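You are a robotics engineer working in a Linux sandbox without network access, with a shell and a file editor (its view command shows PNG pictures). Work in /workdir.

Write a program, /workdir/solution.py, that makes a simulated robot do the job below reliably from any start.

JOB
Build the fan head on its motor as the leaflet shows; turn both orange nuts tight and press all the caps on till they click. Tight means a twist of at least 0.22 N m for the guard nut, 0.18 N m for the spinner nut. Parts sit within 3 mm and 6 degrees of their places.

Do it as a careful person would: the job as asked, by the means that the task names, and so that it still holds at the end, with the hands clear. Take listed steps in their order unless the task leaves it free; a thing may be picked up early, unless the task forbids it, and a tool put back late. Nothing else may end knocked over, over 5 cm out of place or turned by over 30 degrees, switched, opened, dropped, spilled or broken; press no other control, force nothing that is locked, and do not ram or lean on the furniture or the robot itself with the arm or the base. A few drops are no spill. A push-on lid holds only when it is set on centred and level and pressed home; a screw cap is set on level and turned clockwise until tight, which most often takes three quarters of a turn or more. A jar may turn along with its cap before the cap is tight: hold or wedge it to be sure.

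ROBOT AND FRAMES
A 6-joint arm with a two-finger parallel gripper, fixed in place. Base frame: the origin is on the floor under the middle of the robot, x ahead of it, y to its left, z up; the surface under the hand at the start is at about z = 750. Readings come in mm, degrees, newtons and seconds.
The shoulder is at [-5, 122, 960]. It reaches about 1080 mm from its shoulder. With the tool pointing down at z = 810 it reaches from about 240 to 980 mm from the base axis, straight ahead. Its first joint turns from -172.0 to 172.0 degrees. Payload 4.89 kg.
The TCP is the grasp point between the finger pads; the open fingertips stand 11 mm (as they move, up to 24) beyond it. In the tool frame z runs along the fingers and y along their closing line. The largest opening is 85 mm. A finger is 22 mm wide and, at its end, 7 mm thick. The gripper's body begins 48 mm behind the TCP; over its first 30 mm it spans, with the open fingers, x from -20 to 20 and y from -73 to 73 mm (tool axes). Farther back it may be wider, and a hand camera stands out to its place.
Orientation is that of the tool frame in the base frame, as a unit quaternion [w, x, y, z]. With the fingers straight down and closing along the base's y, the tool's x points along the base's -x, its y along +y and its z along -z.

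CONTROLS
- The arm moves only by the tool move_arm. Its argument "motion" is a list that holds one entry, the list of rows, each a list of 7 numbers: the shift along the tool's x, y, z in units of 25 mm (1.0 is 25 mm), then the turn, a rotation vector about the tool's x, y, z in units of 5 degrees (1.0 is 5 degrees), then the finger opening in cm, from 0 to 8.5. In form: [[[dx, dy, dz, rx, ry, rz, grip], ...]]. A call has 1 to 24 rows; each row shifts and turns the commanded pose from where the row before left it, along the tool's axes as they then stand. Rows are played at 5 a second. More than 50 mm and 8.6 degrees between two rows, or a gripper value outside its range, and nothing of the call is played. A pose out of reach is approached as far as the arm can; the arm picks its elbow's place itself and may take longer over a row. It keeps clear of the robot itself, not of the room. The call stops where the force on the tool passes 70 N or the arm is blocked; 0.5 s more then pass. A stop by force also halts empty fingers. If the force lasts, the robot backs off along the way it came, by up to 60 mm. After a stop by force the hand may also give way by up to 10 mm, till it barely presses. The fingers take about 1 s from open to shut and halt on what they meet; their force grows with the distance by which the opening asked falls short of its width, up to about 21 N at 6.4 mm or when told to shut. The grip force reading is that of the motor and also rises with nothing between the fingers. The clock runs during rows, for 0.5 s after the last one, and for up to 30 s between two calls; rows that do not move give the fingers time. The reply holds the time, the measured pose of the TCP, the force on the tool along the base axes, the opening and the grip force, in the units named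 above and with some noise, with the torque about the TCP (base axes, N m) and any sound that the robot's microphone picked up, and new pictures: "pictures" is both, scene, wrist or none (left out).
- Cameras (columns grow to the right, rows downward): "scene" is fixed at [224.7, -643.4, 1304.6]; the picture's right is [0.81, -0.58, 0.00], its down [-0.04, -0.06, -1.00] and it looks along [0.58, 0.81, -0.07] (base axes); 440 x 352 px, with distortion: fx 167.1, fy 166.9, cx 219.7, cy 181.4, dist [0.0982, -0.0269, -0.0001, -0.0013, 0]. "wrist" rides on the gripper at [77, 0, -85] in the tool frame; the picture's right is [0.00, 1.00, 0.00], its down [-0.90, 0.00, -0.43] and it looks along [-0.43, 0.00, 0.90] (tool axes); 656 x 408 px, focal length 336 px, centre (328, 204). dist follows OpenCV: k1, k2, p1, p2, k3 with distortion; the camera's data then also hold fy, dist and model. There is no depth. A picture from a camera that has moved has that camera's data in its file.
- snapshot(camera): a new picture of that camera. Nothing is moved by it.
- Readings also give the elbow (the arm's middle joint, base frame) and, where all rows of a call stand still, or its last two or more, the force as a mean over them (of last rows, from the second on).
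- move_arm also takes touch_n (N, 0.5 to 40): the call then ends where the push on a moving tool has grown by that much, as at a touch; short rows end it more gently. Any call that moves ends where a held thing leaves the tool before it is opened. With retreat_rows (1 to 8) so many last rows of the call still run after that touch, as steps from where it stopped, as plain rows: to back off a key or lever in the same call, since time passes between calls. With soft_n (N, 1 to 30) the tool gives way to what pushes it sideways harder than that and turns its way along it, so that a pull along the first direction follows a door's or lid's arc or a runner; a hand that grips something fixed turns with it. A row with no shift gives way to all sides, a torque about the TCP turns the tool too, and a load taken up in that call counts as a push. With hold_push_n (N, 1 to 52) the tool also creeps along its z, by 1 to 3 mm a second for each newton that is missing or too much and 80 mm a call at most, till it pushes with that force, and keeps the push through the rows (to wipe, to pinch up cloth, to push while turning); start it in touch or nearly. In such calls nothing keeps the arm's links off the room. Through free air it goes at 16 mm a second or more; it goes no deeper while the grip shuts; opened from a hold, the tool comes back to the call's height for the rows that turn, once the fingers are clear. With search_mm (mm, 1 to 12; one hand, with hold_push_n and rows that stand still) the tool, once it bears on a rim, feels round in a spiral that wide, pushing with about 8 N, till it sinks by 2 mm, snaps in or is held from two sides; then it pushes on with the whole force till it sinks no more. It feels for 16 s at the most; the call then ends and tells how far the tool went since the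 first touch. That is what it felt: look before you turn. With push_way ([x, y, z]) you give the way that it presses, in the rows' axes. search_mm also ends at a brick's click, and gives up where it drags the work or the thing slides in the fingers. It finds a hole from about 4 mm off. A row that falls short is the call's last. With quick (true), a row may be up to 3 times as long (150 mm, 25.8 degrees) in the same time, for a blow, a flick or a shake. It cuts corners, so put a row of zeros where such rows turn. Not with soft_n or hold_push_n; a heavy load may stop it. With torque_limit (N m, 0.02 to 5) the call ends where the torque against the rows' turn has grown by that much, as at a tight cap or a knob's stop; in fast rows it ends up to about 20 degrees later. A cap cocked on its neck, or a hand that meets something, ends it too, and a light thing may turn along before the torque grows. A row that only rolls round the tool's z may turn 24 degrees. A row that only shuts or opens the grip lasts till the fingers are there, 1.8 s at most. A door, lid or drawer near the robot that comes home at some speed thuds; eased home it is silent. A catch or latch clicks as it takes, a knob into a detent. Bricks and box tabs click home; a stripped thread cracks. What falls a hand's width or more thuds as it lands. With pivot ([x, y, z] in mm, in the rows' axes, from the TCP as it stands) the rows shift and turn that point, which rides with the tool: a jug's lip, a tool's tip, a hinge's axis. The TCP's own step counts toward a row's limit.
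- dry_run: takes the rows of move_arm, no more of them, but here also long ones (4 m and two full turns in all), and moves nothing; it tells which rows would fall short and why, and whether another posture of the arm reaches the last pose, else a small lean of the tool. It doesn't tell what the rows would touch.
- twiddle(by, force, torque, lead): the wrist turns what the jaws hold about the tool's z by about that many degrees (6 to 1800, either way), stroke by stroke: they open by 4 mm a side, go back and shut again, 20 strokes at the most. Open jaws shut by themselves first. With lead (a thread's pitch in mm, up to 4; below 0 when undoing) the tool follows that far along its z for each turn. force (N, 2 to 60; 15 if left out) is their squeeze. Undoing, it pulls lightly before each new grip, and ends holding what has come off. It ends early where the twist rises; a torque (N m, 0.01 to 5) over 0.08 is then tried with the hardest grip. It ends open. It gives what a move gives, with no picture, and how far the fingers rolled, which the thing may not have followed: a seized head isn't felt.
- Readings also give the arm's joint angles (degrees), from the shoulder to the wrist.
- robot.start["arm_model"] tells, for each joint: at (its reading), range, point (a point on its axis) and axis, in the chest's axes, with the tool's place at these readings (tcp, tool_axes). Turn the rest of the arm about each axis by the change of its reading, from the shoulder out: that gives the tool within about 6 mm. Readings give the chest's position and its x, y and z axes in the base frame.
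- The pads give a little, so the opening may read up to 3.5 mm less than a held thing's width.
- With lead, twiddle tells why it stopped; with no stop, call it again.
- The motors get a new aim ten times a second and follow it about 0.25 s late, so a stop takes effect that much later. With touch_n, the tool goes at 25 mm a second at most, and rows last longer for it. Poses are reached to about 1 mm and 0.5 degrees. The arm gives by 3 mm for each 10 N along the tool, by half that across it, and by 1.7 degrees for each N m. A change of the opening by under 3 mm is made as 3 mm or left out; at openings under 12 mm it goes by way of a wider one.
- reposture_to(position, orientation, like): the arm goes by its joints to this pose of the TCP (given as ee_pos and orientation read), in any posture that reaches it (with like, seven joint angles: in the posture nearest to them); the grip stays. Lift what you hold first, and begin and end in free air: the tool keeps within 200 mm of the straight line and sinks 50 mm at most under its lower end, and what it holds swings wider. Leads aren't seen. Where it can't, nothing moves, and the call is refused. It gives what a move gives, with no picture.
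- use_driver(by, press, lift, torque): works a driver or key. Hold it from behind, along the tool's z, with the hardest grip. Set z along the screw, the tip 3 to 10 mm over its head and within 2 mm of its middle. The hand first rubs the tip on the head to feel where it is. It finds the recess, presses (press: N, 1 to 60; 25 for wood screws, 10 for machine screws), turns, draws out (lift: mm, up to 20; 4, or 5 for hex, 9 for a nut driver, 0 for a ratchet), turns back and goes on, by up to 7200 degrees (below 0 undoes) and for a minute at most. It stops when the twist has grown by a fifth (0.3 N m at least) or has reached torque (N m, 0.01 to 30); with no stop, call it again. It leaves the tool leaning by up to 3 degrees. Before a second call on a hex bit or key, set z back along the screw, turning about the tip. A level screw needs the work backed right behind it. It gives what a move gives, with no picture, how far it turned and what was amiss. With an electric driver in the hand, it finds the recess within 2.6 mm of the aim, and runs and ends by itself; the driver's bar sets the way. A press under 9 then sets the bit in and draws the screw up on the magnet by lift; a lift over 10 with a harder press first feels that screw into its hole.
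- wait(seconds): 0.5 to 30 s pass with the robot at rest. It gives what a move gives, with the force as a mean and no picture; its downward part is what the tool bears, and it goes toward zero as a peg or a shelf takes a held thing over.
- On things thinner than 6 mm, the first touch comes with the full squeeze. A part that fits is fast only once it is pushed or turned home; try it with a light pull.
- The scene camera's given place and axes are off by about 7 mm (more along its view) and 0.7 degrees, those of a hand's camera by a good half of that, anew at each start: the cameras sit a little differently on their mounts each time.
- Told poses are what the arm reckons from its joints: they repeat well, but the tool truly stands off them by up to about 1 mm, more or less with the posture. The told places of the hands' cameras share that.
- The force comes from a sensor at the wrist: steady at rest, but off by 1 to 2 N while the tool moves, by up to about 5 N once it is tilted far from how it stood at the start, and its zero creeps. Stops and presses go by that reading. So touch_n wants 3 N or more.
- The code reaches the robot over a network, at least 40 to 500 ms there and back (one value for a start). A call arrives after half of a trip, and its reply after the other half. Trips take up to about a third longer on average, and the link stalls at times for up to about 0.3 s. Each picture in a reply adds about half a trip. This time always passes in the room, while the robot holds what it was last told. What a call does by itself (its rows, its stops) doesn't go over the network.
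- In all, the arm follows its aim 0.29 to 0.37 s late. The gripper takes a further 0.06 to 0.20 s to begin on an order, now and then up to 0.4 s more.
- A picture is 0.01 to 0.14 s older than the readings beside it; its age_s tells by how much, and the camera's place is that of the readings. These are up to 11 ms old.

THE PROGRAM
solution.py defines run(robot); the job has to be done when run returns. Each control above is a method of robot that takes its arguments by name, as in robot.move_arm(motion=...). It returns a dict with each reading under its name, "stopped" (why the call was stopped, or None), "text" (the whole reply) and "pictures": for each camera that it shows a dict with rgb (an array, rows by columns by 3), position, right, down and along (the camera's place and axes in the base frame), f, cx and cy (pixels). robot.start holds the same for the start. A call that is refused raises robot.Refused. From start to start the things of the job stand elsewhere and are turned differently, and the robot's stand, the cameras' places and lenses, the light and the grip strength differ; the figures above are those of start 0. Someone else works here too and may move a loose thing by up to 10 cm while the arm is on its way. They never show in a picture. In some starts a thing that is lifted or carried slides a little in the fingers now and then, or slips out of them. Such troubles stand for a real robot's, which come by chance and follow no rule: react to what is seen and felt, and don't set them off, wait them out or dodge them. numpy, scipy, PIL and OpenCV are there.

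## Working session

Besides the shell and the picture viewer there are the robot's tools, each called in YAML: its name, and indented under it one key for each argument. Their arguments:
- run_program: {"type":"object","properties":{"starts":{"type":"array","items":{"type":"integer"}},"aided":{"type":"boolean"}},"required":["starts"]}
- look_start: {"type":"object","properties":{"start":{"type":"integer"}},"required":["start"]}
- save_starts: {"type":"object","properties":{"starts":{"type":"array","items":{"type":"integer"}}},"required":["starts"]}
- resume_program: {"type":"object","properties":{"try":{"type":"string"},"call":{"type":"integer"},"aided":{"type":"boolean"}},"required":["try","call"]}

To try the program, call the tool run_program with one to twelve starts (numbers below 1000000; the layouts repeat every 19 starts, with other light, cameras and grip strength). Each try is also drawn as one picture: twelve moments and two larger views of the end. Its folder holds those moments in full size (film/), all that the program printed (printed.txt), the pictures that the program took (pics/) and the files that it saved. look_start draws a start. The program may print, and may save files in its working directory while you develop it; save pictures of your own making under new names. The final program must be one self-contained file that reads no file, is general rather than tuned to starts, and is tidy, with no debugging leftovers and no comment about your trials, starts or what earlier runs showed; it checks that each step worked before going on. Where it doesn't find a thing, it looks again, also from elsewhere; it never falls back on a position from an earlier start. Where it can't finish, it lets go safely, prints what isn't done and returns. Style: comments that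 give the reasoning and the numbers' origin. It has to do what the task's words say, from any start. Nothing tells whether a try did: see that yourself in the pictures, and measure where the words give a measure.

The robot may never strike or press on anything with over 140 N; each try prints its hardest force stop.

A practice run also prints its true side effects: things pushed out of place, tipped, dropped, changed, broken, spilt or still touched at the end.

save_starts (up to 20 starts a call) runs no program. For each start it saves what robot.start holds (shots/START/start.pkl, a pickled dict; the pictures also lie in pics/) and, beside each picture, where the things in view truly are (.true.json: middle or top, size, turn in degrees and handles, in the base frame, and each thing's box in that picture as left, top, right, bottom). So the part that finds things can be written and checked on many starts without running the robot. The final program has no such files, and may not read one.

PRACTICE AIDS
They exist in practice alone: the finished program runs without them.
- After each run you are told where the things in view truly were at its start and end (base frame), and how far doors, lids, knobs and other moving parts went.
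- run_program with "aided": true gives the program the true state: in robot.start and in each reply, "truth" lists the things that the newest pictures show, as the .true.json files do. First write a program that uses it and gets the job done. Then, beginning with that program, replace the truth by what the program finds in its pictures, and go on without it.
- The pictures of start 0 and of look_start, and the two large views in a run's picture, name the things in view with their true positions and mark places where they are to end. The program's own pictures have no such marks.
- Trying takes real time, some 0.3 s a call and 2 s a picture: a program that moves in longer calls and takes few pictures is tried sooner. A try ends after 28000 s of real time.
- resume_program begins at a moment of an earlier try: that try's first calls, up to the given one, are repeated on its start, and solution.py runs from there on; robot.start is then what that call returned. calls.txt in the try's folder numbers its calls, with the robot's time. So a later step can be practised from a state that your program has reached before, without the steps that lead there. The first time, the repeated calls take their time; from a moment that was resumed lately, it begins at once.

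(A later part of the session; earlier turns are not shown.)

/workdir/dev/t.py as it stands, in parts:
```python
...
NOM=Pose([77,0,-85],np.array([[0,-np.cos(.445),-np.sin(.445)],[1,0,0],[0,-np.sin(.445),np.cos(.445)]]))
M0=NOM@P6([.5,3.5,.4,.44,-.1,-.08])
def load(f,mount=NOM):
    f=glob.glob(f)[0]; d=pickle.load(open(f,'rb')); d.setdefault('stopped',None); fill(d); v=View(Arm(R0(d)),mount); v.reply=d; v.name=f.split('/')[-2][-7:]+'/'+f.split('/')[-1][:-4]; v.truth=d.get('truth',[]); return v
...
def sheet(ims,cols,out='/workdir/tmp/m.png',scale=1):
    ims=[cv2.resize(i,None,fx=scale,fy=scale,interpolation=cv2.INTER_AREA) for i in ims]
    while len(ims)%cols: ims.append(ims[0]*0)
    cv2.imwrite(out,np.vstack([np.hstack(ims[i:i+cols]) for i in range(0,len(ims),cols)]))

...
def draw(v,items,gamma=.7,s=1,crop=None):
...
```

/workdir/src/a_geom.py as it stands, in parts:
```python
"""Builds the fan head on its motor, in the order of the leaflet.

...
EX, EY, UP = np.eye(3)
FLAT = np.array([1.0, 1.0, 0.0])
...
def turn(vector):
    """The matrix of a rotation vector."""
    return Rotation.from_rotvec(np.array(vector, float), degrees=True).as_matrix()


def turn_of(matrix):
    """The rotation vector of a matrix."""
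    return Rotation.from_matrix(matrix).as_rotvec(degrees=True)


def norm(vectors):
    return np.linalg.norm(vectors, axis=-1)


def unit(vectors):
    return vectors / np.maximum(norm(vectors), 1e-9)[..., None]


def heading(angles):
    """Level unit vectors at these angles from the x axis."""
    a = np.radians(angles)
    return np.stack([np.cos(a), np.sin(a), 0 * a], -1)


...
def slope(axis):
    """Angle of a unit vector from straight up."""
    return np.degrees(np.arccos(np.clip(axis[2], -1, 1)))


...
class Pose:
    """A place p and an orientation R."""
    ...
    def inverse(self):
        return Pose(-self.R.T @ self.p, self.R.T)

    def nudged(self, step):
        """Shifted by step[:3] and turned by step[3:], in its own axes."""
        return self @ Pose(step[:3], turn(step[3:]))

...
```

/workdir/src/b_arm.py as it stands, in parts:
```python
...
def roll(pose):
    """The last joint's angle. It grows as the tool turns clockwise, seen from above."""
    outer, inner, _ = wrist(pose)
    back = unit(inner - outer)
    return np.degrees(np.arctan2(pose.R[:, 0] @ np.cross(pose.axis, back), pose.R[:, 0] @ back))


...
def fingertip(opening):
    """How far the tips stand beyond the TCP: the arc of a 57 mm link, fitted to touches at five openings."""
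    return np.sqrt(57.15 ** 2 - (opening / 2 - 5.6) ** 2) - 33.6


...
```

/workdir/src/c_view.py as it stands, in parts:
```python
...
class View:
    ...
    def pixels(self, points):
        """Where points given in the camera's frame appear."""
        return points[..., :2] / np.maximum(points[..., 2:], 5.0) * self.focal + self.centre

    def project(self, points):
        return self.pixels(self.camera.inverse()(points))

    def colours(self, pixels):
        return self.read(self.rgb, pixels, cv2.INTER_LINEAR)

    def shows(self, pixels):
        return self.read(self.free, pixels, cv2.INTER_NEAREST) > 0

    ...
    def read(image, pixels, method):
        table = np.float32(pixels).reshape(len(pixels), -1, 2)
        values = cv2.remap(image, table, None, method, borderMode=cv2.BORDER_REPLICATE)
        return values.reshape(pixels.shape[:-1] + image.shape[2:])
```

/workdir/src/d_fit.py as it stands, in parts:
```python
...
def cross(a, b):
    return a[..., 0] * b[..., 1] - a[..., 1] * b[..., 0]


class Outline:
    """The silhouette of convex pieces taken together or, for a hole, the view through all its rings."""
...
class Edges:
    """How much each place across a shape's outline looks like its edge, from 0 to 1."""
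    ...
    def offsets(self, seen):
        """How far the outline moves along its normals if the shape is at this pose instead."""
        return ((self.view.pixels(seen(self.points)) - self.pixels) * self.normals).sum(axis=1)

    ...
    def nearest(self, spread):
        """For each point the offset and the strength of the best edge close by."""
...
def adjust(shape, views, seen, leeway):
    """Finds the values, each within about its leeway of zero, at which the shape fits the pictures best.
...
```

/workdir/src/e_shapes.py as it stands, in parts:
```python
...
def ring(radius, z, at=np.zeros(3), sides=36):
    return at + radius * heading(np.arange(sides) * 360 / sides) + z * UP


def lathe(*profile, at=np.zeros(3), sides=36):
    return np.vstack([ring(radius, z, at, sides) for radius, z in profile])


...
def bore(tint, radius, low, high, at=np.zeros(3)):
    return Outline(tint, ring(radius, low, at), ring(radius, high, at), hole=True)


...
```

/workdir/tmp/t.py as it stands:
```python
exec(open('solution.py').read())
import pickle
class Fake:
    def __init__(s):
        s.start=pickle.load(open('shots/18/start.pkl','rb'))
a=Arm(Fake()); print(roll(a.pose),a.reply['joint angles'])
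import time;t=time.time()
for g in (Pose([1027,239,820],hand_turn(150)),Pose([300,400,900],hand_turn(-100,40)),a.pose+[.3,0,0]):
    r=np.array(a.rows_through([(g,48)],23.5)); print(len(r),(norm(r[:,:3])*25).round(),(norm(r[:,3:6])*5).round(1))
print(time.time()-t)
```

View /workdir/tmp/m.png

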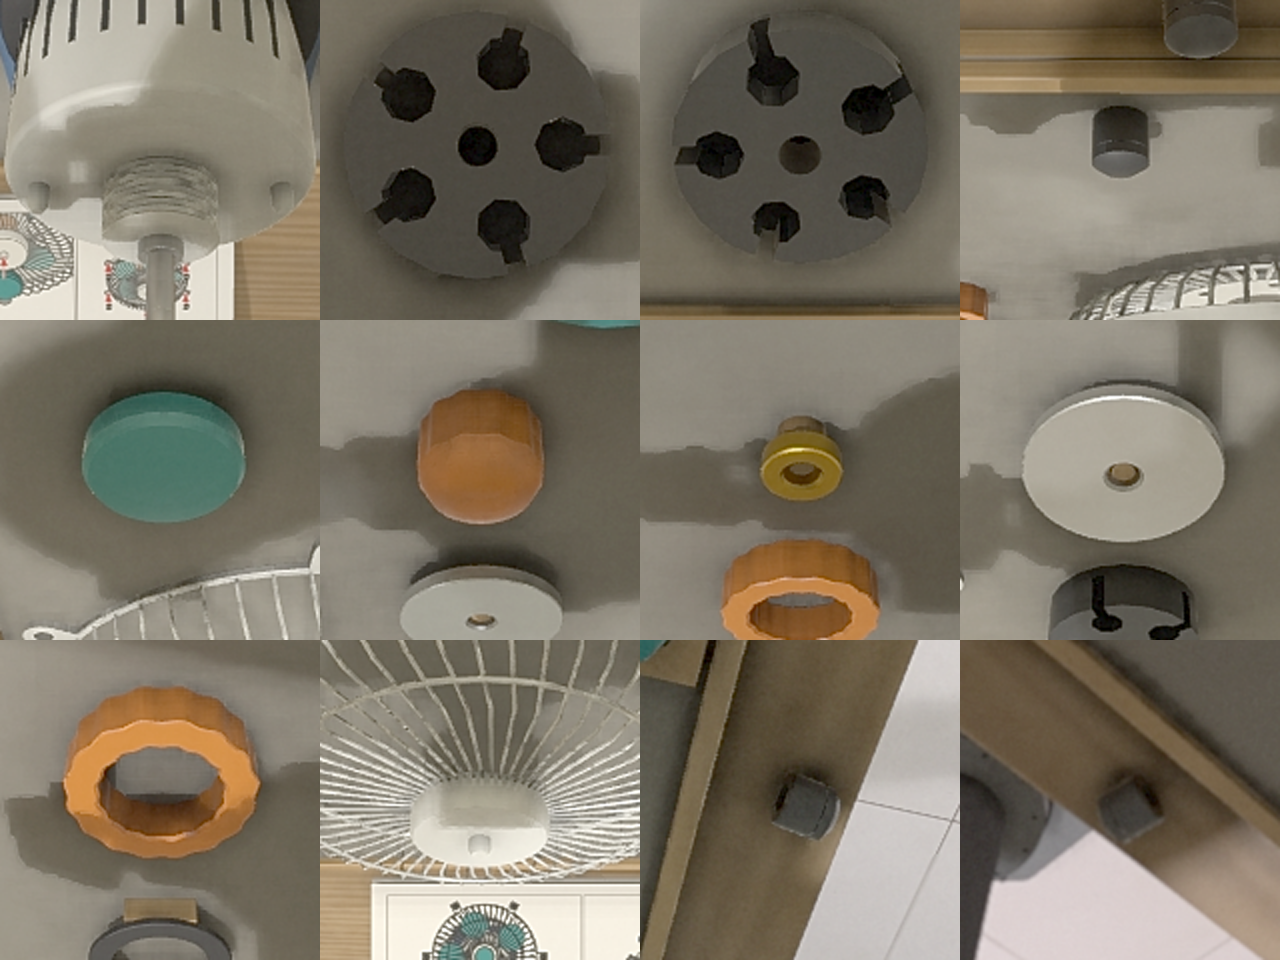

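```bash
cd /workdir && cat > dev/dims.py <<'EOF'
exec(open('/workdir/dev/t.py').read())
SIX=np.arange(6)*60; FIVE=np.arange(5)*72
def motor(d):
    body=lathe((d[0],-d[1]),(d[0]-.3*d[1],-.3*d[1]),(d[0]-d[1],0))
    return [Outline(LIGHT,body,behind=[lathe((d[0],-14),(d[0],-40))]),Outline(ANY,lathe((d[2],0),(d[2],d[3]))),Outline(ANY,lathe((d[4],22),(d[4],d[9]))),
      Outline(BLUE,np.vstack([box((-d[5],d[5]),(-d[5],d[5]),(d[8],d[6]-1.5)),box((1.5-d[5],d[5]-1.5),(1.5-d[5],d[5]-1.5),(d[6],))]),behind=[lathe((46,0),(56,-60),(56,-80))],spacing=6)]
def rear(d):
    return [Outline(LIGHT,lathe((d[0],d[1]),(d[0],d[2]),sides=72),*[box((100,d[3]),(-d[4],d[4]),(d[5],d[2]),a) for a in SIX]),
      Outline(LIGHT,ring(d[6],d[1],sides=72),ring(d[6],d[2],sides=72),hole=True),Outline(LIGHT,lathe((d[7],0),(d[7],3))),bore(LIGHT,d[8],0,3)]+[bore(LIGHT,d[9],0,3,d[10]*heading(a)) for a in SIX]
def front(d):
    return [Outline(LIGHT,lathe((d[0],d[1]),sides=72),*[np.vstack([lathe((d[2],0),(d[2],3),at=d[9]*heading(a),sides=16),box((100,),(-d[2],d[2]),(0,3),a)]) for a in SIX]),
      Outline(LIGHT,lathe((d[5],d[6]),(d[5],d[7]),(d[8],51)))]+[bore(LIGHT,d[4],0,3,d[3]*heading(a)) for a in SIX]
def hub(d):
    return [Outline(DARK,lathe((d[0],0),(d[0],16))),Outline(DARK,ring(d[1],16))]+[Outline(DARK,ring(d[2],16,d[3]*heading(a)),box((18,25.8),(-d[4],d[4]),(16,),a),spacing=3) for a in FIVE]
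NB=14
def vane(d):
    xs=d[5]+(d[6]-d[5])*(1-np.cos(np.linspace(0.5,np.pi,NB))); xs=d[5]+(xs-xs[0])/(xs[-1]-xs[0])*(d[6]-d[5])
    w=d[11:11+NB]; t=(xs-45)/25; a=np.radians(d[7]+d[8]*t)
    pts=np.vstack([np.c_[xs,s*w*np.cos(a),d[9]+h+d[11+NB]*t+s*w*np.sin(a)] for s in(-1,1) for h in(-d[10],d[10])])
    return [Outline(TEAL,lathe((d[0],0),(d[0],-d[1])),box((0,d[2]),(-d[3],d[3]),(d[12+NB],-d[4])),pts,spacing=3)]
MODELS={'motor housing':(motor,[44,3,16,18,3.75,60,-80,0,-89,59]),'rear guard':(rear,[101,25,39,119,8,35,98.5,43.5,16.5,3.5,34]),
'front guard':(front,[101,2,7.5,111.3,3.5,25,36,48,22,111]),'vane hub':(hub,[26,4.2,5,16.5,1.8]),
'guard washer':(lambda d:[Outline(DARK,lathe((d[0],0),(d[0],3))),bore(DARK,d[1],0,3)],[25,16.85]),
'guard nut':(lambda d:[Outline(ORANGE,lathe((d[0],0),(d[0],14))),bore(ORANGE,d[1],0,14)],[24.6,16.2]),
'drive collar':(lambda d:[Outline(GOLD,lathe((d[0]-d[2],0),(d[0],d[2]),(d[0],6-d[2]),(d[0]-d[2],6))),Outline(ANY,ring(d[1],6))],[9.4,4.5,.6]),
'clamp disc':(lambda d:[Outline(ANY,lathe((d[0]-d[2],0),(d[0],d[2]),(d[0],5-d[2]),(d[0]-d[2],5))),Outline(DARK,ring(d[1],4.5))],[26,4.25,.6]),
'spinner nut':(lambda d:[Outline(ORANGE,lathe((d[0],0),(d[0],d[1]),(12,d[2]),(8,d[3]),(3,21.8)))],[14.7,15,18,20.5]),
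'rim cap':(lambda d:[Outline(DARK,lathe((d[0],0),(d[0],d[1]),(4,d[2]),(1,14)),spacing=3)],[7,11.5,13.3]),
'hub cap':(lambda d:[Outline(TEAL,lathe((d[0],0),(d[0],d[1]),(d[2],10.4)))],[19,7,16]),
'fan vane':(vane,[4.5,12,24,1.5,11,19,71.5,22,0,-5.5,1]+[4,9,14,19,23,26,27,27,25,22,18,13,7,1.]+[0,0])}
def sdist(o,v,seen,q):
    D=[]
    for piece in o.pieces:
        px=v.pixels(seen(piece)); h=px[cv2.convexHull(np.float32(px),returnPoints=False)[:,0]]; s=unit(np.roll(h,-1,0)-h)
        D.append(-cross(s,q[:,None]-h).min(1))
    return np.max(D,0) if o.hole else np.min(D,0)
if __name__=='__main__':
  sets={0:glob.glob('runs/005_start0/*.pkl'),1:glob.glob('runs/006_start0/vane*.pkl')}
  for s in (5,9,16,18): sets[s]=glob.glob(f'runs/011_start{s}/*.pkl')
  mounts={0:M0}; objs=[]; obs=[]
  for s,fs in sets.items():
    vs=[load(f) for f in sorted(fs)]; k=0 if s<2 else s
    if s>1:
        cv=[v for v in vs if 'cal_' in v.name or 'survey' in v.name]; m=[t for t in cv[1].truth if t['name']=='motor housing'][0]['centre']
        z=pickle.load(open(f'runs/011_start{s}/touch.pk','rb'))['ee_pos'][2]-fingertip(0)-60; g=Pose([m[0],m[1],z],turn(-45*UP))
        x,q=adjust(motor(MODELS['motor housing'][1]),cv,lambda x,v:(v.camera.nudged(x[:6])).inverse()@g.nudged(x[6:]),[6,6,6,1,1,1,3,3,0,0,0,2]); mounts[s]=NOM.nudged(x[:6]); print(s,x,q)
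    vs=[load(f,mounts[k]) for f in sorted(fs)]; T={}
    for v in vs:
        for t in v.truth:
            if t['name'] in MODELS: T.setdefault((t['name'],*np.round(np.array(t['centre'])/4),t['tilt']),(t,[]))[1].append(v)
    for t,V in T.values():
        nm=t['name']; g=Pose([*t['centre'][:2],t['foot_top_z'][0]+(90 if nm=='motor housing' else 0)],turn(t['yaw']*UP)); lee=[3,3,1.5,0,0,2*(nm in('motor housing','rear guard','front guard','vane hub'))]
        if nm=='fan vane':
            if t['tilt'] not in (9,31): continue
            tip=t['tilt']>20; g=Pose(g.p*FLAT-(28 if tip else 32)*heading(45)+(791 if tip else 786.4)*UP,turn(45*UP)@turn((23 if tip else 9)*EY)@turn(-20*tip*EX)); lee=[4,4,3,6,5,5]
        elif t['tilt']>0: continue
        V=[v for v in V if norm(v.camera.p-g.p)<(420 if t['size'][0]>100 else 230) and v.shows(v.project(g.p[None]))[0] and not('guard' in nm and t['size'][0]>100 and unit(v.camera.p-g.p)[2]<.7)]
        if len(V)<2: continue
        sh=MODELS[nm][0](np.array(MODELS[nm][1],float)); p,q=fit(sh,V,g,lee)
        objs.append([nm,p,np.array(lee)>0,k,g,V,q])
  names=list(MODELS); dims={n:np.array(MODELS[n][1],float) for n in names}
  off={}; n=0
  for k in mounts: off['m',k]=n; n+=6
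  for nm in names: off[nm]=n; n+=len(dims[nm])
  for i in range(len(objs)): off[i]=n; n+=6
  for it in range(8):
    H=np.eye(n)*.05; b=np.zeros(n); R={}
    shapes={nm:[MODELS[nm][0](dims[nm]+.02*e) for e in np.vstack([0*dims[nm],np.eye(len(dims[nm]))])] for nm in names}
    for nm in names:
        sl=slice(off[nm],off[nm]+len(dims[nm])); H[sl,sl]+=np.eye(len(dims[nm]))*.5; b[sl]+=.5*(np.array(MODELS[nm][1])-dims[nm])
    for i,(nm,p,free,k,g,V,_) in enumerate(objs):
        if nm=='motor housing': H[off[i]+2,off[i]+2]+=5; b[off[i]+2]+=5*(848.4-p.p[2])
        for v in V:
            see=lambda dm,dp:(v.hand@mounts[k].nudged(dm)).inverse()@p.nudged(dp); z=np.zeros(6); s0=see(z,z)
            for j,o in enumerate(shapes[nm][0]):
                e=Edges([o],v,s0,4)
                if len(e.points)<3: continue
                sp=2 if it<3 else 1; m,st=e.nearest(sp); w=st**2/(1+(2*m/sp)**2)**1.5; q=e.pixels
                d0=sdist(o,v,s0,q); sg=1 if o.hole else -1
                J=[e.offsets(see(.01*u,z))*100 for u in np.eye(6)]+[e.offsets(see(z,.01*u))*100*f for u,f in zip(np.eye(6),free)]+[sg*(sdist(sh[j],v,s0,q)-d0)*50 for sh in shapes[nm][1:]]
                J=np.array(J); idx=np.r_[off['m',k]+np.arange(6),off[i]+np.arange(6),off[nm]+np.arange(len(dims[nm]))]
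                H[np.ix_(idx,idx)]+=J*w@J.T; b[idx]+=J*w@m; R.setdefault(nm,[]).extend(abs(m))
    x=np.linalg.solve(H,b)*(1.3 if it<6 else 1)
    for k in mounts: mounts[k]=mounts[k].nudged(x[off['m',k]:][:6])
    for nm in names: dims[nm]+=x[off[nm]:][:len(dims[nm])]
    for i,o in enumerate(objs): o[1]=o[1].nudged(x[off[i]:][:6])
  for nm in names: print(nm,dims[nm],np.median(R[nm]).round(2),len(R[nm]),'dz',np.array([o[1].p[2]-o[4].p[2] for o in objs if o[0]==nm]).round(1)[:12])
  for k,m in mounts.items(): d=NOM.inverse()@m; print(k,d.p,turn_of(d.R),'xy err',np.median([o[1].p-o[4].p for o in objs if o[3]==k and o[0]!='fan vane'],0))
  for o in objs:
    if o[0]=='fan vane': print(o[3],len(o[5]),o[1].p,slope(o[1].axis).round(1),Rotation.from_matrix(o[1].R).as_euler('ZYX',True))
  pickle.dump(({k:(m.p,m.R) for k,m in mounts.items()},dims),open('tmp/dims.pk','wb'))
  ims=[]
  for o in objs:
    if o[0]=='fan vane' and o[3]==0:
        for v in o[5]:
            v.camera=v.hand@mounts[0]
            if 'vane' in v.name and abs(v.project(o[1].p)[0]-328)<110 and norm(v.camera.p-o[1].p)<175: ims.append(draw(v,[(vane(dims['fan vane']),o[1])],s=1.5,crop=(220,220,(33,0,-5))))
  sheet(ims[:12],4)
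EOF
time python3 dev/dims.py
```

```text
5 [-0.88  3.32  6.57  0.25 -0.18 -0.22  0.28 -0.34  0.    0.    0.   -0.81] 0.5209838531906418
9 [-1.5   2.1   1.21  0.4  -0.08 -0.13  0.7   0.24  0.    0.    0.   -0.24] 0.442837875389358
16 [ 2.38  1.18 -1.46  0.1   0.2   0.08 -0.49 -0.08  0.    0.    0.   -0.74] 0.4837766573654807
18 [ 0.13  4.4  -3.3   0.57  0.03  0.29 -0.09 -0.17  0.    0.    0.   -0.02] 0.47949549468315456
motor housing [ 43.14   2.42  15.9   16.82   3.88  59.85 -77.24   0.   -88.33  57.98] 0.37 4313 dz [0.8 0.1 0.4 0.4 0.4]
rear guard [101.49  24.52  38.14 118.88   8.02  36.08  97.81  42.72  16.83   3.95  33.93] 0.29 2227 dz [1.6]
front guard [101.48   1.83   7.44 111.2    3.83  24.97  36.8   48.59  22.   110.86] 0.29 803 dz [1.]
vane hub [25.76  4.18  5.03 16.48  1.95] 0.28 2812 dz [ 0.6 -0.  -0.2  0.2  0. ]
guard washer [24.88 17.29] 0.38 1599 dz [ 0.7 -0.5 -1.1 -0.2 -0.6]
guard nut [24.42 16.57] 0.58 2071 dz [ 0.5 -0.7 -0.6  0.1 -0. ]
drive collar [9.6  4.02 0.56] 0.37 1106 dz [ 0.4  0.3 -0.8 -0.6  0.1 -0.2]
clamp disc [25.92  4.19  0.16] 0.27 1492 dz [ 0.6 -0.3 -0.7 -0.1  0.2]
spinner nut [14.77 13.88 18.49 21.02] 0.36 932 dz [1.  0.8 0.6 0.7 0.7 0.9]
rim cap [ 6.69 11.62 13.4 ] 0.32 4178 dz [ 1.4  0.9  1.1  1.2  1.   0.8  1.3  0.9 -0.1  0.1  0.1  0.2]
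hub cap [19.1   6.12 15.75] 0.19 892 dz [ 1.   0.2 -0.6 -0.   0.8]
fan vane [ 4.48 11.22 24.17  1.39 11.35 18.82 71.62 22.06 -4.4  -4.57  0.65  3.54  8.89 14.95 21.23 25.73 27.87 28.07 27.08 24.74 21.35 16.98 12.08  7.08  1.47  0.11  0.06] 0.3 2718 dz [-0.6 -0.6  0.4 -0.1]
0 [0.26 2.98 0.83] [ 0.3  -0.11  0.03] xy err [-0.2   1.53  0.9 ]
5 [-1.14  2.28 10.21] [ 0.03 -0.09 -0.26] xy err [ 0.19 -0.12 -0.05]
9 [-2.06  1.13  2.62] [ 0.12  0.1  -0.03] xy err [ 0.25 -0.39 -0.56]
16 [2.54 0.15 0.66] [-0.13  0.15  0.23] xy err [-0.4  -0.15  0.11]
18 [ 0.19  3.23 -1.77] [0.4  0.03 0.31] xy err [-0.06 -0.08  0.19]
0 7 [431.01 354.93 785.8 ] 9.4 [44.96  9.38 -0.75]
0 7 [480.4  305.4  785.77] 9.4 [44.91  9.42 -0.4 ]
0 3 [580.35 206.35 786.76] 9.9 [46.23  9.78 -1.21]
0 3 [629.36 157.01 786.28] 9.6 [45.22  9.64  0.1 ]
real	0m17.990s
user	0m20.222s
sys	0m1.368s
```

View /workdir/tmp/m.png

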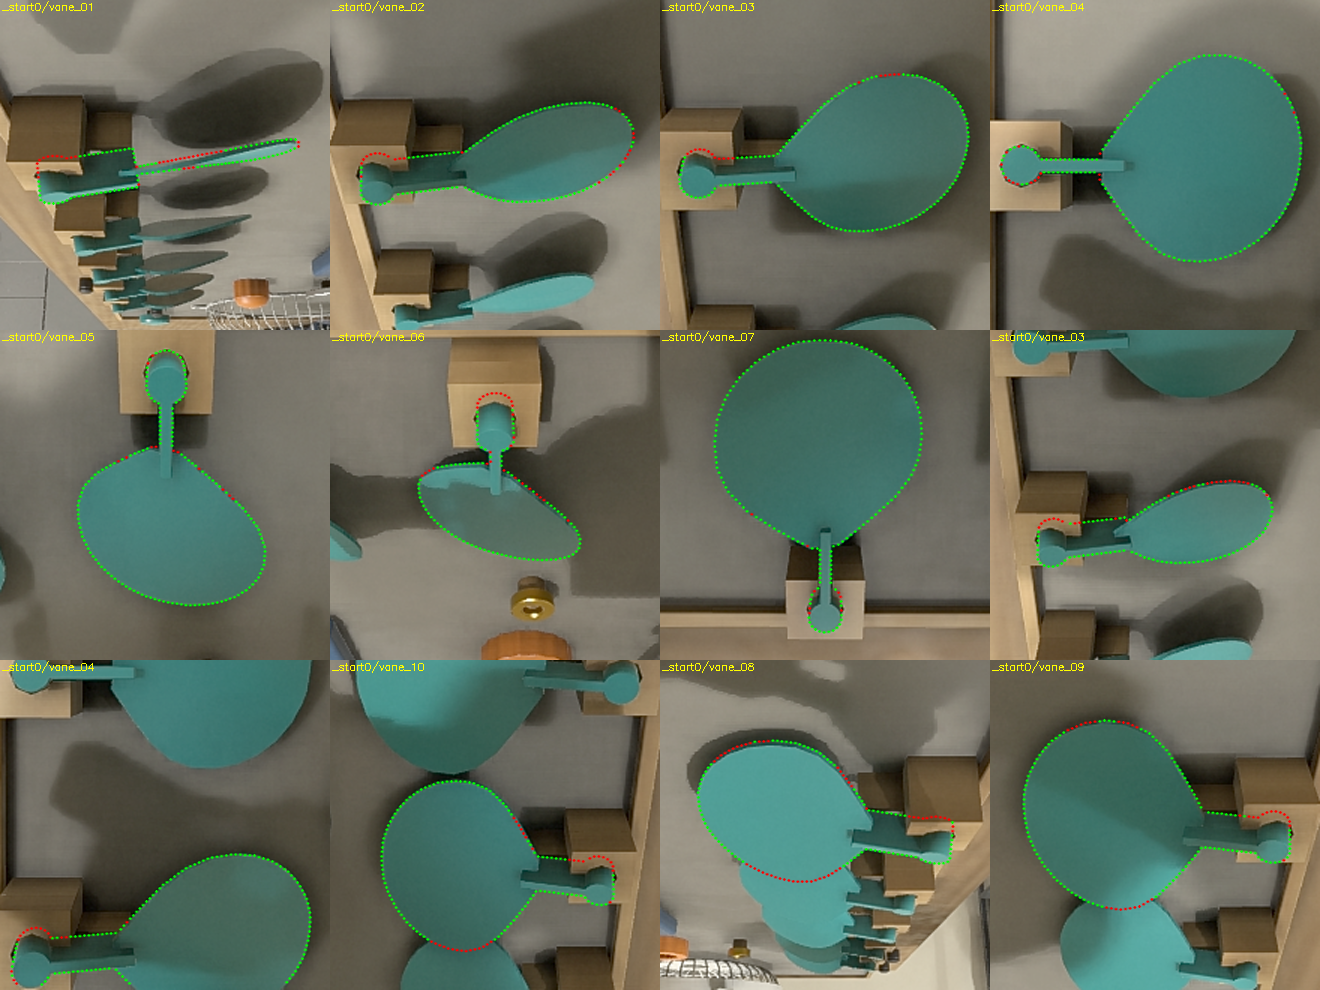

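```bash
cd /workdir && python3 - <<'EOF'
s=open('dev/dims.py').read()
s=s.replace("H[off[i]+2,off[i]+2]+=5; b[off[i]+2]+=5*(848.4-p.p[2])","H[off[i]+2,off[i]+2]+=200; b[off[i]+2]+=200*({0:848.8,5:848.2,9:847.3,16:848.0,18:848.2}[k]-p.p[2])")
s=s.replace("[44,3,16,18,3.75,60,-80,0,-89,59]","[43.1,2.4,16,17.5,3.9,59.9,-77,0,-88.5,58.5]").replace("[6,6,6,1,1,1,3,3,0,0,0,2]","[7,7,14,1,1,1,3,3,0,0,0,2]").replace("[4,9,14,19,23,26,27,27,25,22,18,13,7,1.]","[3.5,8.9,15,21.2,25.7,27.9,28,27,24.7,21.4,17,12.1,7.1,1.5]").replace("[4.5,12,24,1.5,11,19,71.5,22,0,-5.5,1]","[4.5,11.3,24,1.4,11.3,18.8,71.6,22,-4.4,-4.6,.7]").replace("range(8)","range(14)").replace("it<6","it<12")
s=s.replace("[4,4,3,6,5,5]","[6,6,3,7,5,5]").replace("if t['tilt'] not in (9,31): continue","if t['tilt'] not in (9,30,31): continue").replace("if len(V)<2: continue","if len(V)<(1 if t['size'][0]>200 else 2): continue").replace("v.shows(v.project(g.p[None]))[0]","v.shows(v.project(g.p[None]))[0] and (nm!='fan vane' or 'vane' in v.name)")
open('dev/dims.py','w').write(s)
EOF
python3 dev/dims.py; cat > dev/tcal.py <<'EOF'
__name__='x'; exec(open('/workdir/dev/dims.py').read())
MM,D=pickle.load(open('tmp/dims.pk','rb')); MM={k:Pose(*m) for k,m in MM.items()}
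for use in (('cal',),('cal','survey_02'),('cal','survey')):
  print(use)
  for s in (5,9,16,18):
    cv=[load(f) for f in sorted(glob.glob(f'runs/011_start{s}/*.pkl')) if any(u in f for u in use)]; m=[t for t in cv[1].truth if t['name']=='motor housing'][0]['centre']
    z=pickle.load(open(f'runs/011_start{s}/touch.pk','rb'))['ee_pos'][2]-83.8; g=Pose([m[0],m[1],z],turn(-45*UP))
    x,q=adjust(motor(D['motor housing']),cv,lambda x,v:(v.camera.nudged(x[:6])).inverse()@g.nudged(x[6:]),[7,7,14,1,1,1,3,3,0,0,0,2])
    y,q=adjust(motor(D['motor housing']),cv,lambda y,v:(v.camera.nudged((x+y)[:6])).inverse()@g.nudged((x+y)[6:]),np.array([7,7,14,1,1,1,3,3,0,0,0,2])/2); x=x+y
    E=NOM.nudged(x[:6])@MM[s].inverse(); print(s,x[:8],round(q,2),*[E(p)-p for p in ([0,0,20],[0,0,60],[0,110,30])])
EOF
python3 dev/tcal.py
```

```text
5 [-1.13  2.66  9.56  0.03 -0.09 -0.17  0.21 -0.31  0.    0.    0.   -0.05] 0.569576893451205
9 [-1.74  1.59  2.98  0.31  0.02 -0.14  0.56  0.19  0.    0.    0.    0.13] 0.4890976283399106
16 [ 2.69  0.83  0.57  0.03  0.1   0.12 -0.54 -0.09  0.    0.    0.    0.1 ] 0.5542026698444903
18 [ 0.16  3.76 -2.02  0.47  0.04  0.25 -0.14 -0.16  0.    0.    0.    0.08] 0.5416489762445678
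motor housing [ 43.05   2.08  15.9   16.94   3.88  59.68 -76.19   0.   -87.93  58.1 ] 0.36 4321 dz [ 0.8  0.2 -0.7  0.   0.2]
rear guard [101.49  24.68  38.36 118.83   7.95  35.95  97.81  42.83  16.83   3.89  33.95] 0.25 3572 dz [ 1.5  1.1 -0.4  1.1]
front guard [101.51   1.87   7.35 111.29   3.9   25.03  37.39  48.86  22.   111.  ] 0.28 1742 dz [ 0.9  0.3 -0.8  0.3  0.5]
vane hub [25.76  4.17  5.03 16.48  1.95] 0.29 2812 dz [ 0.7 -0.  -1.4 -0.2 -0.2]
guard washer [24.87 17.31] 0.37 1601 dz [ 0.7 -0.5 -2.3 -0.6 -0.7]
guard nut [24.39 16.59] 0.56 2072 dz [ 0.6 -0.6 -1.8 -0.3 -0.1]
drive collar [9.61 4.01 0.57] 0.37 1104 dz [ 0.5  0.3 -0.8 -1.8 -0.3 -0.3]
clamp disc [25.92  4.19  0.16] 0.28 1490 dz [ 0.6 -0.2 -1.8 -0.5  0.1]
spinner nut [14.76 13.87 18.57 21.04] 0.37 933 dz [ 1.2  0.8  0.5 -0.5  0.2  0.7]
rim cap [ 6.69 11.64 13.48] 0.32 4185 dz [ 1.4  1.   1.2  1.2  1.1  0.8  1.3  1.  -0.   0.1  0.1  0.2]
hub cap [19.1   6.11 15.76] 0.19 892 dz [ 1.1  0.2 -1.7 -0.4  0.7]
fan vane [ 4.5  10.75 24.16  1.42 11.33 19.12 71.6  22.16 -4.74 -4.5   0.61  4.21  9.38 15.42 21.63 25.96 27.98 28.1  27.07 24.74 21.33 16.96 12.02  7.05  1.83  0.12  0.06] 0.29 3095 dz [-1.  -0.6 -0.7  0.4 -0.1]
0 [0.25 3.01 0.78] [ 0.31 -0.11  0.03] xy err [-0.2   1.52  0.94]
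5 [-1.07  2.36 10.25] [ 0.02 -0.11 -0.26] xy err [ 0.16 -0.04  0.1 ]
9 [-2.    0.8   3.75] [ 0.13  0.09 -0.03] xy err [ 0.38 -0.31 -1.63]
16 [2.7  0.04 1.14] [-0.14  0.1   0.21] xy err [-0.3  -0.03 -0.34]
18 [ 0.3   3.21 -1.56] [ 0.38 -0.01  0.3 ] xy err [ 0.07 -0.01  0.08]
0 3 [430.3  359.1  790.05] 30.0 [ 44.11  21.75 -21.23]
0 7 [431.02 354.92 785.81] 9.4 [44.96  9.38 -0.64]
0 7 [480.43 305.35 785.69] 9.4 [44.95  9.41 -0.49]
0 3 [580.41 206.36 786.77] 9.9 [46.33  9.82 -1.25]
0 3 [629.4  157.06 786.26] 9.7 [45.24  9.7   0.04]
('cal',)
5 [-0.99  1.6  10.14 -0.23 -0.15 -0.08  0.24 -0.33] 0.6 [ 0.31 -0.06 -0.07] [ 0.14 -0.03 -0.07] [-0.07 -0.06 -0.16]
9 [-2.21  0.74  3.64  0.12  0.15  0.15  0.61  0.16] 0.52 [ 0.08 -0.16 -0.08] [ 0.07 -0.07 -0.08] [-0.18 -0.13 -0.33]
16 [ 2.58 -0.15  1.07 -0.18  0.14  0.11 -0.54 -0.11] 0.58 [ 0.12  0.01 -0.03] [ 0.09  0.01 -0.03] [ 0.31  0.01 -0.02]
18 [-0.24  3.14 -1.39  0.36  0.16  0.11 -0.11 -0.19] 0.57 [-0.05 -0.09  0.15] [-0.07 -0.04  0.15] [ 0.4  -0.08  0.02]
('cal', 'survey_02')
5 [-1.21  2.16 10.27 -0.06 -0.06 -0.33  0.24 -0.33] 0.59 [ 0.04 -0.02  0.01] [-0.01 -0.01  0.01] [ 0.19 -0.02 -0.01]
9 [-2.46  1.06  3.75  0.21  0.23 -0.07  0.62  0.16] 0.52 [-0.1  -0.13 -0.01] [-0.04 -0.06 -0.01] [ 0.11 -0.11 -0.22]
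16 [ 2.47 -0.23  1.03 -0.21  0.17  0.07 -0.54 -0.1 ] 0.58 [ 0.17 -0.   -0.07] [ 0.12  0.   -0.07] [ 0.46 -0.   -0.08]
18 [ 0.06  3.51 -1.24  0.46  0.07  0.25 -0.1  -0.18] 0.56 [-0.26 -0.06  0.26] [-0.21 -0.03  0.26] [-0.1  -0.05  0.18]
('cal', 'survey')
5 [-1.12  2.12 10.14 -0.06 -0.1  -0.19  0.25 -0.33] 0.58 [ 0.12 -0.06 -0.1 ] [ 0.07 -0.03 -0.1 ] [-0.   -0.05 -0.18]
9 [-1.79  1.12  3.56  0.23  0.03 -0.16  0.61  0.18] 0.5 [-0.03  0.14 -0.17] [ 0.04  0.06 -0.17] [0.17 0.12 0.04]
16 [ 2.63  0.25  1.21 -0.07  0.12  0.11 -0.53 -0.09] 0.56 [-0.1   0.03  0.07] [-0.05  0.01  0.07] [0.11 0.02 0.12]
18 [ 0.11  3.28 -1.38  0.39  0.05  0.25 -0.11 -0.18] 0.55 [-0.12 -0.04  0.15] [-0.11 -0.02  0.15] [ 0.03 -0.03  0.09]
```

```bash
cd /workdir && cat > /tmp/a.py <<'EOF'
__name__='x'; exec(open('/workdir/dev/dims.py').read())
MM,D=pickle.load(open('tmp/dims.pk','rb')); MM={k:Pose(*m) for k,m in MM.items()}
S={}
RR={'rim cap':(3,14),'vane hub':(23,34),'guard washer':(21,30),'drive collar':(7,15),'spinner nut':(9,24),'guard nut':(20,33),'hub cap':(14,26),'clamp disc':(20,31),'fan vane':(10,38)}
for s in (5,9,16,18):
  for f in glob.glob(f'runs/011_start{s}/*.pkl'):
    v=load(f,MM[s])
    for t in v.truth:
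        if t['name'] in RR:
            i,o=[v.project(ring(r,0,np.array(t['centre']))) for r in RR[t['name']]]
            if v.shows(o).all(): a,b=[np.median(np.log(v.colours(x)+10),0) for x in (i,o)]; S.setdefault(t['name']+str(t['centre'][2]<760),[]).append([(a-b).mean(),*(-np.diff(a-b)),*(-np.diff(a)),*(-np.diff(b))])
for k,x in S.items(): print(k,len(x),'dL,dRG,dGB,RG,GB,oRG,oGB'); print(np.percentile(x,[3,50,97],axis=0))
ims=[]
for s,n in ((18,1),(18,4)):
    v=load(f'runs/011_start{s}/survey_0{n}.pkl',MM[s]); m=np.array([t for t in v.truth if t['name']=='motor housing'][0]['centre'])*FLAT
    for z in (770,):
      for (u0,v0) in (((370,-270),(370,70)) if n==1 else ((-480,-270),(-480,70))):
        A=u0+np.arange(330)/3;B=v0+np.arange(330)/3; P=m+A[None,:,None]*heading(-45)+B[:,None,None]*heading(45)+z*UP
        im=v.colours(v.project(P))[:,:,::-1].astype(np.uint8).copy()
        for k in range(0,330,30): cv2.line(im,(k,0),(k,330),(200,0,200)); cv2.line(im,(0,k),(330,k),(200,0,200)); cv2.putText(im,str(u0+k//3),(k,10),0,.3,(0,255,255)); cv2.putText(im,str(v0+k//3),(0,k),0,.3,(0,255,255))
        ims.append(im)
sheet(ims,4); print([t for t in v.truth if 'fan head' in t['name']])
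for s in range(19):
    for f in glob.glob(f'shots/{s}/pics/*.true.json'):
        pass
EOF
python3 /tmp/a.py
```

```text
clamp discFalse 27 dL,dRG,dGB,RG,GB,oRG,oGB
[[ 0.1  -0.03 -0.05 -0.02  0.01 -0.    0.05]
 [ 0.25 -0.   -0.02  0.05  0.06  0.05  0.08]
 [ 0.65  0.02  0.01  0.1   0.15  0.11  0.18]]
drive collarFalse 37 dL,dRG,dGB,RG,GB,oRG,oGB
[[-0.54  0.21  0.72  0.24  0.79  0.    0.07]
 [-0.3   0.24  0.91  0.31  1.02  0.07  0.1 ]
 [ 0.25  0.35  1.19  0.45  1.38  0.11  0.2 ]]
fan vaneFalse 91 dL,dRG,dGB,RG,GB,oRG,oGB
[[-0.17 -0.93 -0.14 -0.95 -0.02 -0.19  0.04]
 [-0.05 -0.83 -0.08 -0.83  0.02  0.02  0.09]
 [ 0.13 -0.5  -0.03 -0.46  0.12  0.08  0.23]]
guard nutFalse 27 dL,dRG,dGB,RG,GB,oRG,oGB
[[-0.3   0.47  0.54  0.5   0.66  0.01  0.07]
 [-0.02  0.5   0.66  0.58  0.75  0.08  0.09]
 [ 0.11  0.55  0.76  0.64  0.87  0.12  0.2 ]]
rim capFalse 62 dL,dRG,dGB,RG,GB,oRG,oGB
[[-0.67 -0.07 -0.18 -0.03 -0.02 -0.    0.06]
 [-0.42 -0.03 -0.07  0.02  0.03  0.06  0.1 ]
 [-0.22 -0.   -0.02  0.08  0.14  0.11  0.22]]
hub capFalse 11 dL,dRG,dGB,RG,GB,oRG,oGB
[[-0.17 -0.94 -0.09 -0.92 -0.02 -0.01  0.05]
 [-0.05 -0.84 -0.07 -0.84  0.01  0.06  0.08]
 [ 0.06 -0.76 -0.03 -0.67  0.12  0.09  0.21]]
rim capTrue 84 dL,dRG,dGB,RG,GB,oRG,oGB
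[[-0.86 -0.22 -0.33 -0.02 -0.01  0.16  0.2 ]
 [-0.35 -0.19 -0.28  0.04  0.05  0.22  0.33]
 [-0.07 -0.13 -0.17  0.09  0.13  0.28  0.42]]
vane hubFalse 28 dL,dRG,dGB,RG,GB,oRG,oGB
[[-0.92 -0.04 -0.1  -0.03 -0.01 -0.01  0.05]
 [-0.77 -0.03 -0.06  0.03  0.03  0.05  0.08]
 [-0.35 -0.01 -0.02  0.06  0.12  0.09  0.16]]
spinner nutFalse 24 dL,dRG,dGB,RG,GB,oRG,oGB
[[-0.28  0.26  0.39  0.42  0.53  0.    0.05]
 [-0.03  0.52  0.69  0.59  0.78  0.06  0.09]
 [ 0.25  0.54  0.76  0.6   0.84  0.18  0.2 ]]
guard washerFalse 13 dL,dRG,dGB,RG,GB,oRG,oGB
[[-0.64 -0.04 -0.1  -0.02 -0.01  0.01  0.06]
 [-0.59 -0.02 -0.08  0.05  0.01  0.06  0.1 ]
 [-0.45 -0.01 -0.06  0.09  0.1   0.11  0.19]]Traceback (most recent call last):
  File "/tmp/a.py", line 15, in <module>
    v=load(f'runs/011_start{s}/survey_0{n}.pkl',MM[s]); m=np.array([t for t in v.truth if t['name']=='motor housing'][0]['centre'])*FLAT
                                                                   ~~~~~~~~~~~~~~~~~~~~~~~~~~~~~~~~~~~~~~~~~~~~~~~~~~^^^
IndexError: list index out of range
```

View /workdir/tmp/m.png

```text
The path /workdir/tmp/m.png does not exist. Please provide a valid path.
```

```bash
cd /workdir && python3 - <<'EOF'
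s=open('/tmp/a.py').read()
s=s[:s.index('S={}')]+s[s.index('ims=[]'):]
s=s.replace("[t for t in v.truth if t['name']=='motor housing']","[t for t in pickle.load(open('runs/011_start18/known.pk','rb')) if t['name']=='motor housing']")
exec(s)
EOF
```

```text
[]
```

View /workdir/tmp/m.png

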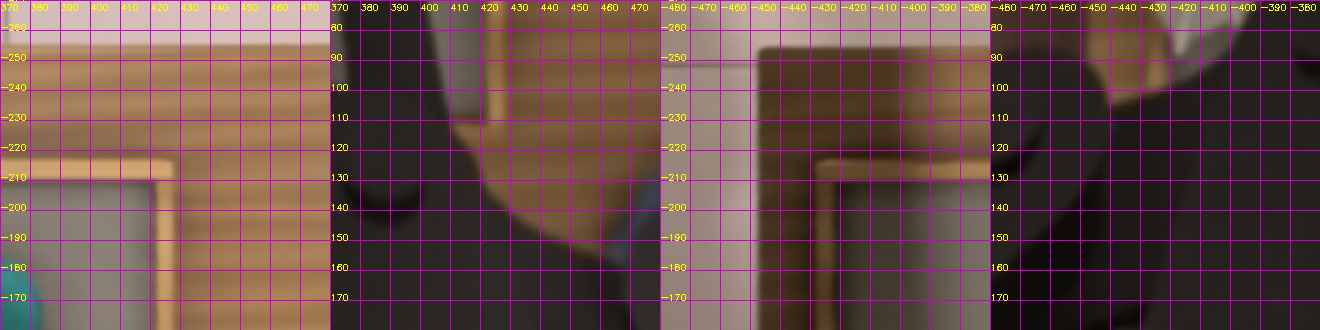

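```bash
cd /workdir && cat > /tmp/a.py <<'EOF'
__name__='x'; exec(open('/workdir/dev/dims.py').read())
MM,D=pickle.load(open('tmp/dims.pk','rb')); MM={k:Pose(*m) for k,m in MM.items()}
print({t['name']:t for f in glob.glob('runs/01[13]*/*.pkl') for t in pickle.load(open(f,'rb'))['truth'] if 'fan head' in t['name']})
def dfit(model,d,VP,reach=8):
  d=np.array(d,float); d0=d.copy()
  for it in range(12):
    H=np.eye(len(d))*.1;b=.1*(d0-d);R=[]
    shs=[model(d+.02*e) for e in np.vstack([0*d,np.eye(len(d))])]
    for v,p in VP:
        s0=v.camera.inverse()@p
        for j,o in enumerate(shs[0]):
            if min(s0(pc)[:,2].min() for pc in o.pieces)<20: continue
            e=Edges([o],v,s0,reach)
            if len(e.points)<3: continue
            sp=4 if it<3 else 2 if it<6 else 1; m,st=e.nearest(sp); w=st**2/(1+(2*m/sp)**2); q=e.pixels; z=sdist(o,v,s0,q)
            J=np.array([(1 if o.hole else -1)*(sdist(sh[j],v,s0,q)-z)*50 for sh in shs[1:]]); H+=J*w@J.T; b+=J*w@m; R.extend(abs(m))
    d+=np.linalg.solve(H,b)
  print(d,np.median(R),len(R)); return d
p=Pose([668.3,394,758.9],turn(-45*UP)); vs=[load(f,MM[0]) for f in sorted(glob.glob('runs/006_start0/vane*.pkl'))]
p0,q=fit(motor(D['motor housing']),[load(f,MM[0]) for f in glob.glob('runs/005_start0/motor*.pkl')],p+90*UP,[2,2,0,0,0,1]); p=p0+-90*UP; print(p.p,p.yaw)
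blk=lambda d:[Outline(ANY,box((u-d[0],u+d[0]),(d[1],d[2]),(d[3],))) for u in (-140,-70,0,70,140)]
d=dfit(blk,[10.5,-205,-184,21],[(v,p) for v in vs])
rim=lambda d:[Outline(ANY,box((u,u+100),(d[0],d[1]),(d[2],))) for u in range(-400,400,100)]
vs+=[load(f,MM[0]) for f in glob.glob('runs/005_start0/*.pkl')]
d2=dfit(rim,[-216,-210,12],[(v,p) for v in vs])
d3=dfit(rim,[110,116,d2[2]],[(v,p) for v in vs])
dfit(lambda d:[Outline(ANY,box((s*d[0],s*d[1]),(u,u+100),(d2[2],))) for u in range(-200,100,100) for s in(-1,1)],[421,427],[(v,p) for v in vs])
v1=load('runs/014_start0/23*.pkl',MM[0]);v2=load('runs/014_start0/21*.pkl',MM[0]);v3=load('runs/014_start0/11*.pkl',MM[0]);v4=load('runs/014_start0/26*.pkl',MM[0])
st=[Outline(ANY,box((-167,-143),(70+s*19,70+s*23),(0,9))) for s in(-1,1)]+[Outline(ANY,lathe((7,0),(7,9),at=np.array([u,w,0]))) for u,w in((155,-10),(-155,-85),(365,-164))]
sheet([draw(v,[(blk(d)+rim(d2)+rim(d3)+st,p)]) for v in(vs[0],v1,v3,load('runs/005_start0/hub_34.pkl',MM[0]))],2)
EOF
python3 /tmp/a.py
```

```text
{'fan head tray': {'name': 'fan head tray', 'centre': [636.0, 361.0, 764.0], 'size': [860.0, 340.0, 29.0], 'yaw': -45.0, 'tilt': 0, 'foot_top_z': [750.0, 779.0]}, 'fan head leaflet': {'name': 'fan head leaflet', 'centre': [970.0, 457.0, 883.0], 'size': [420.0, 193.0, 265.0], 'yaw': -45.0, 'tilt': 0, 'foot_top_z': [750.0, 1015.0]}}
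[667.89 393.97 758.9 ] -45.080117885498645
[  11.12 -207.45 -184.72   20.78] 0.7007716745138168 1089
[-215.94 -210.24   10.17] 0.9897739998996258 5241
[113.63 117.24   7.99] 0.9072242677211761 6682
[421.56 426.86] 0.5486529096961021 2264
```

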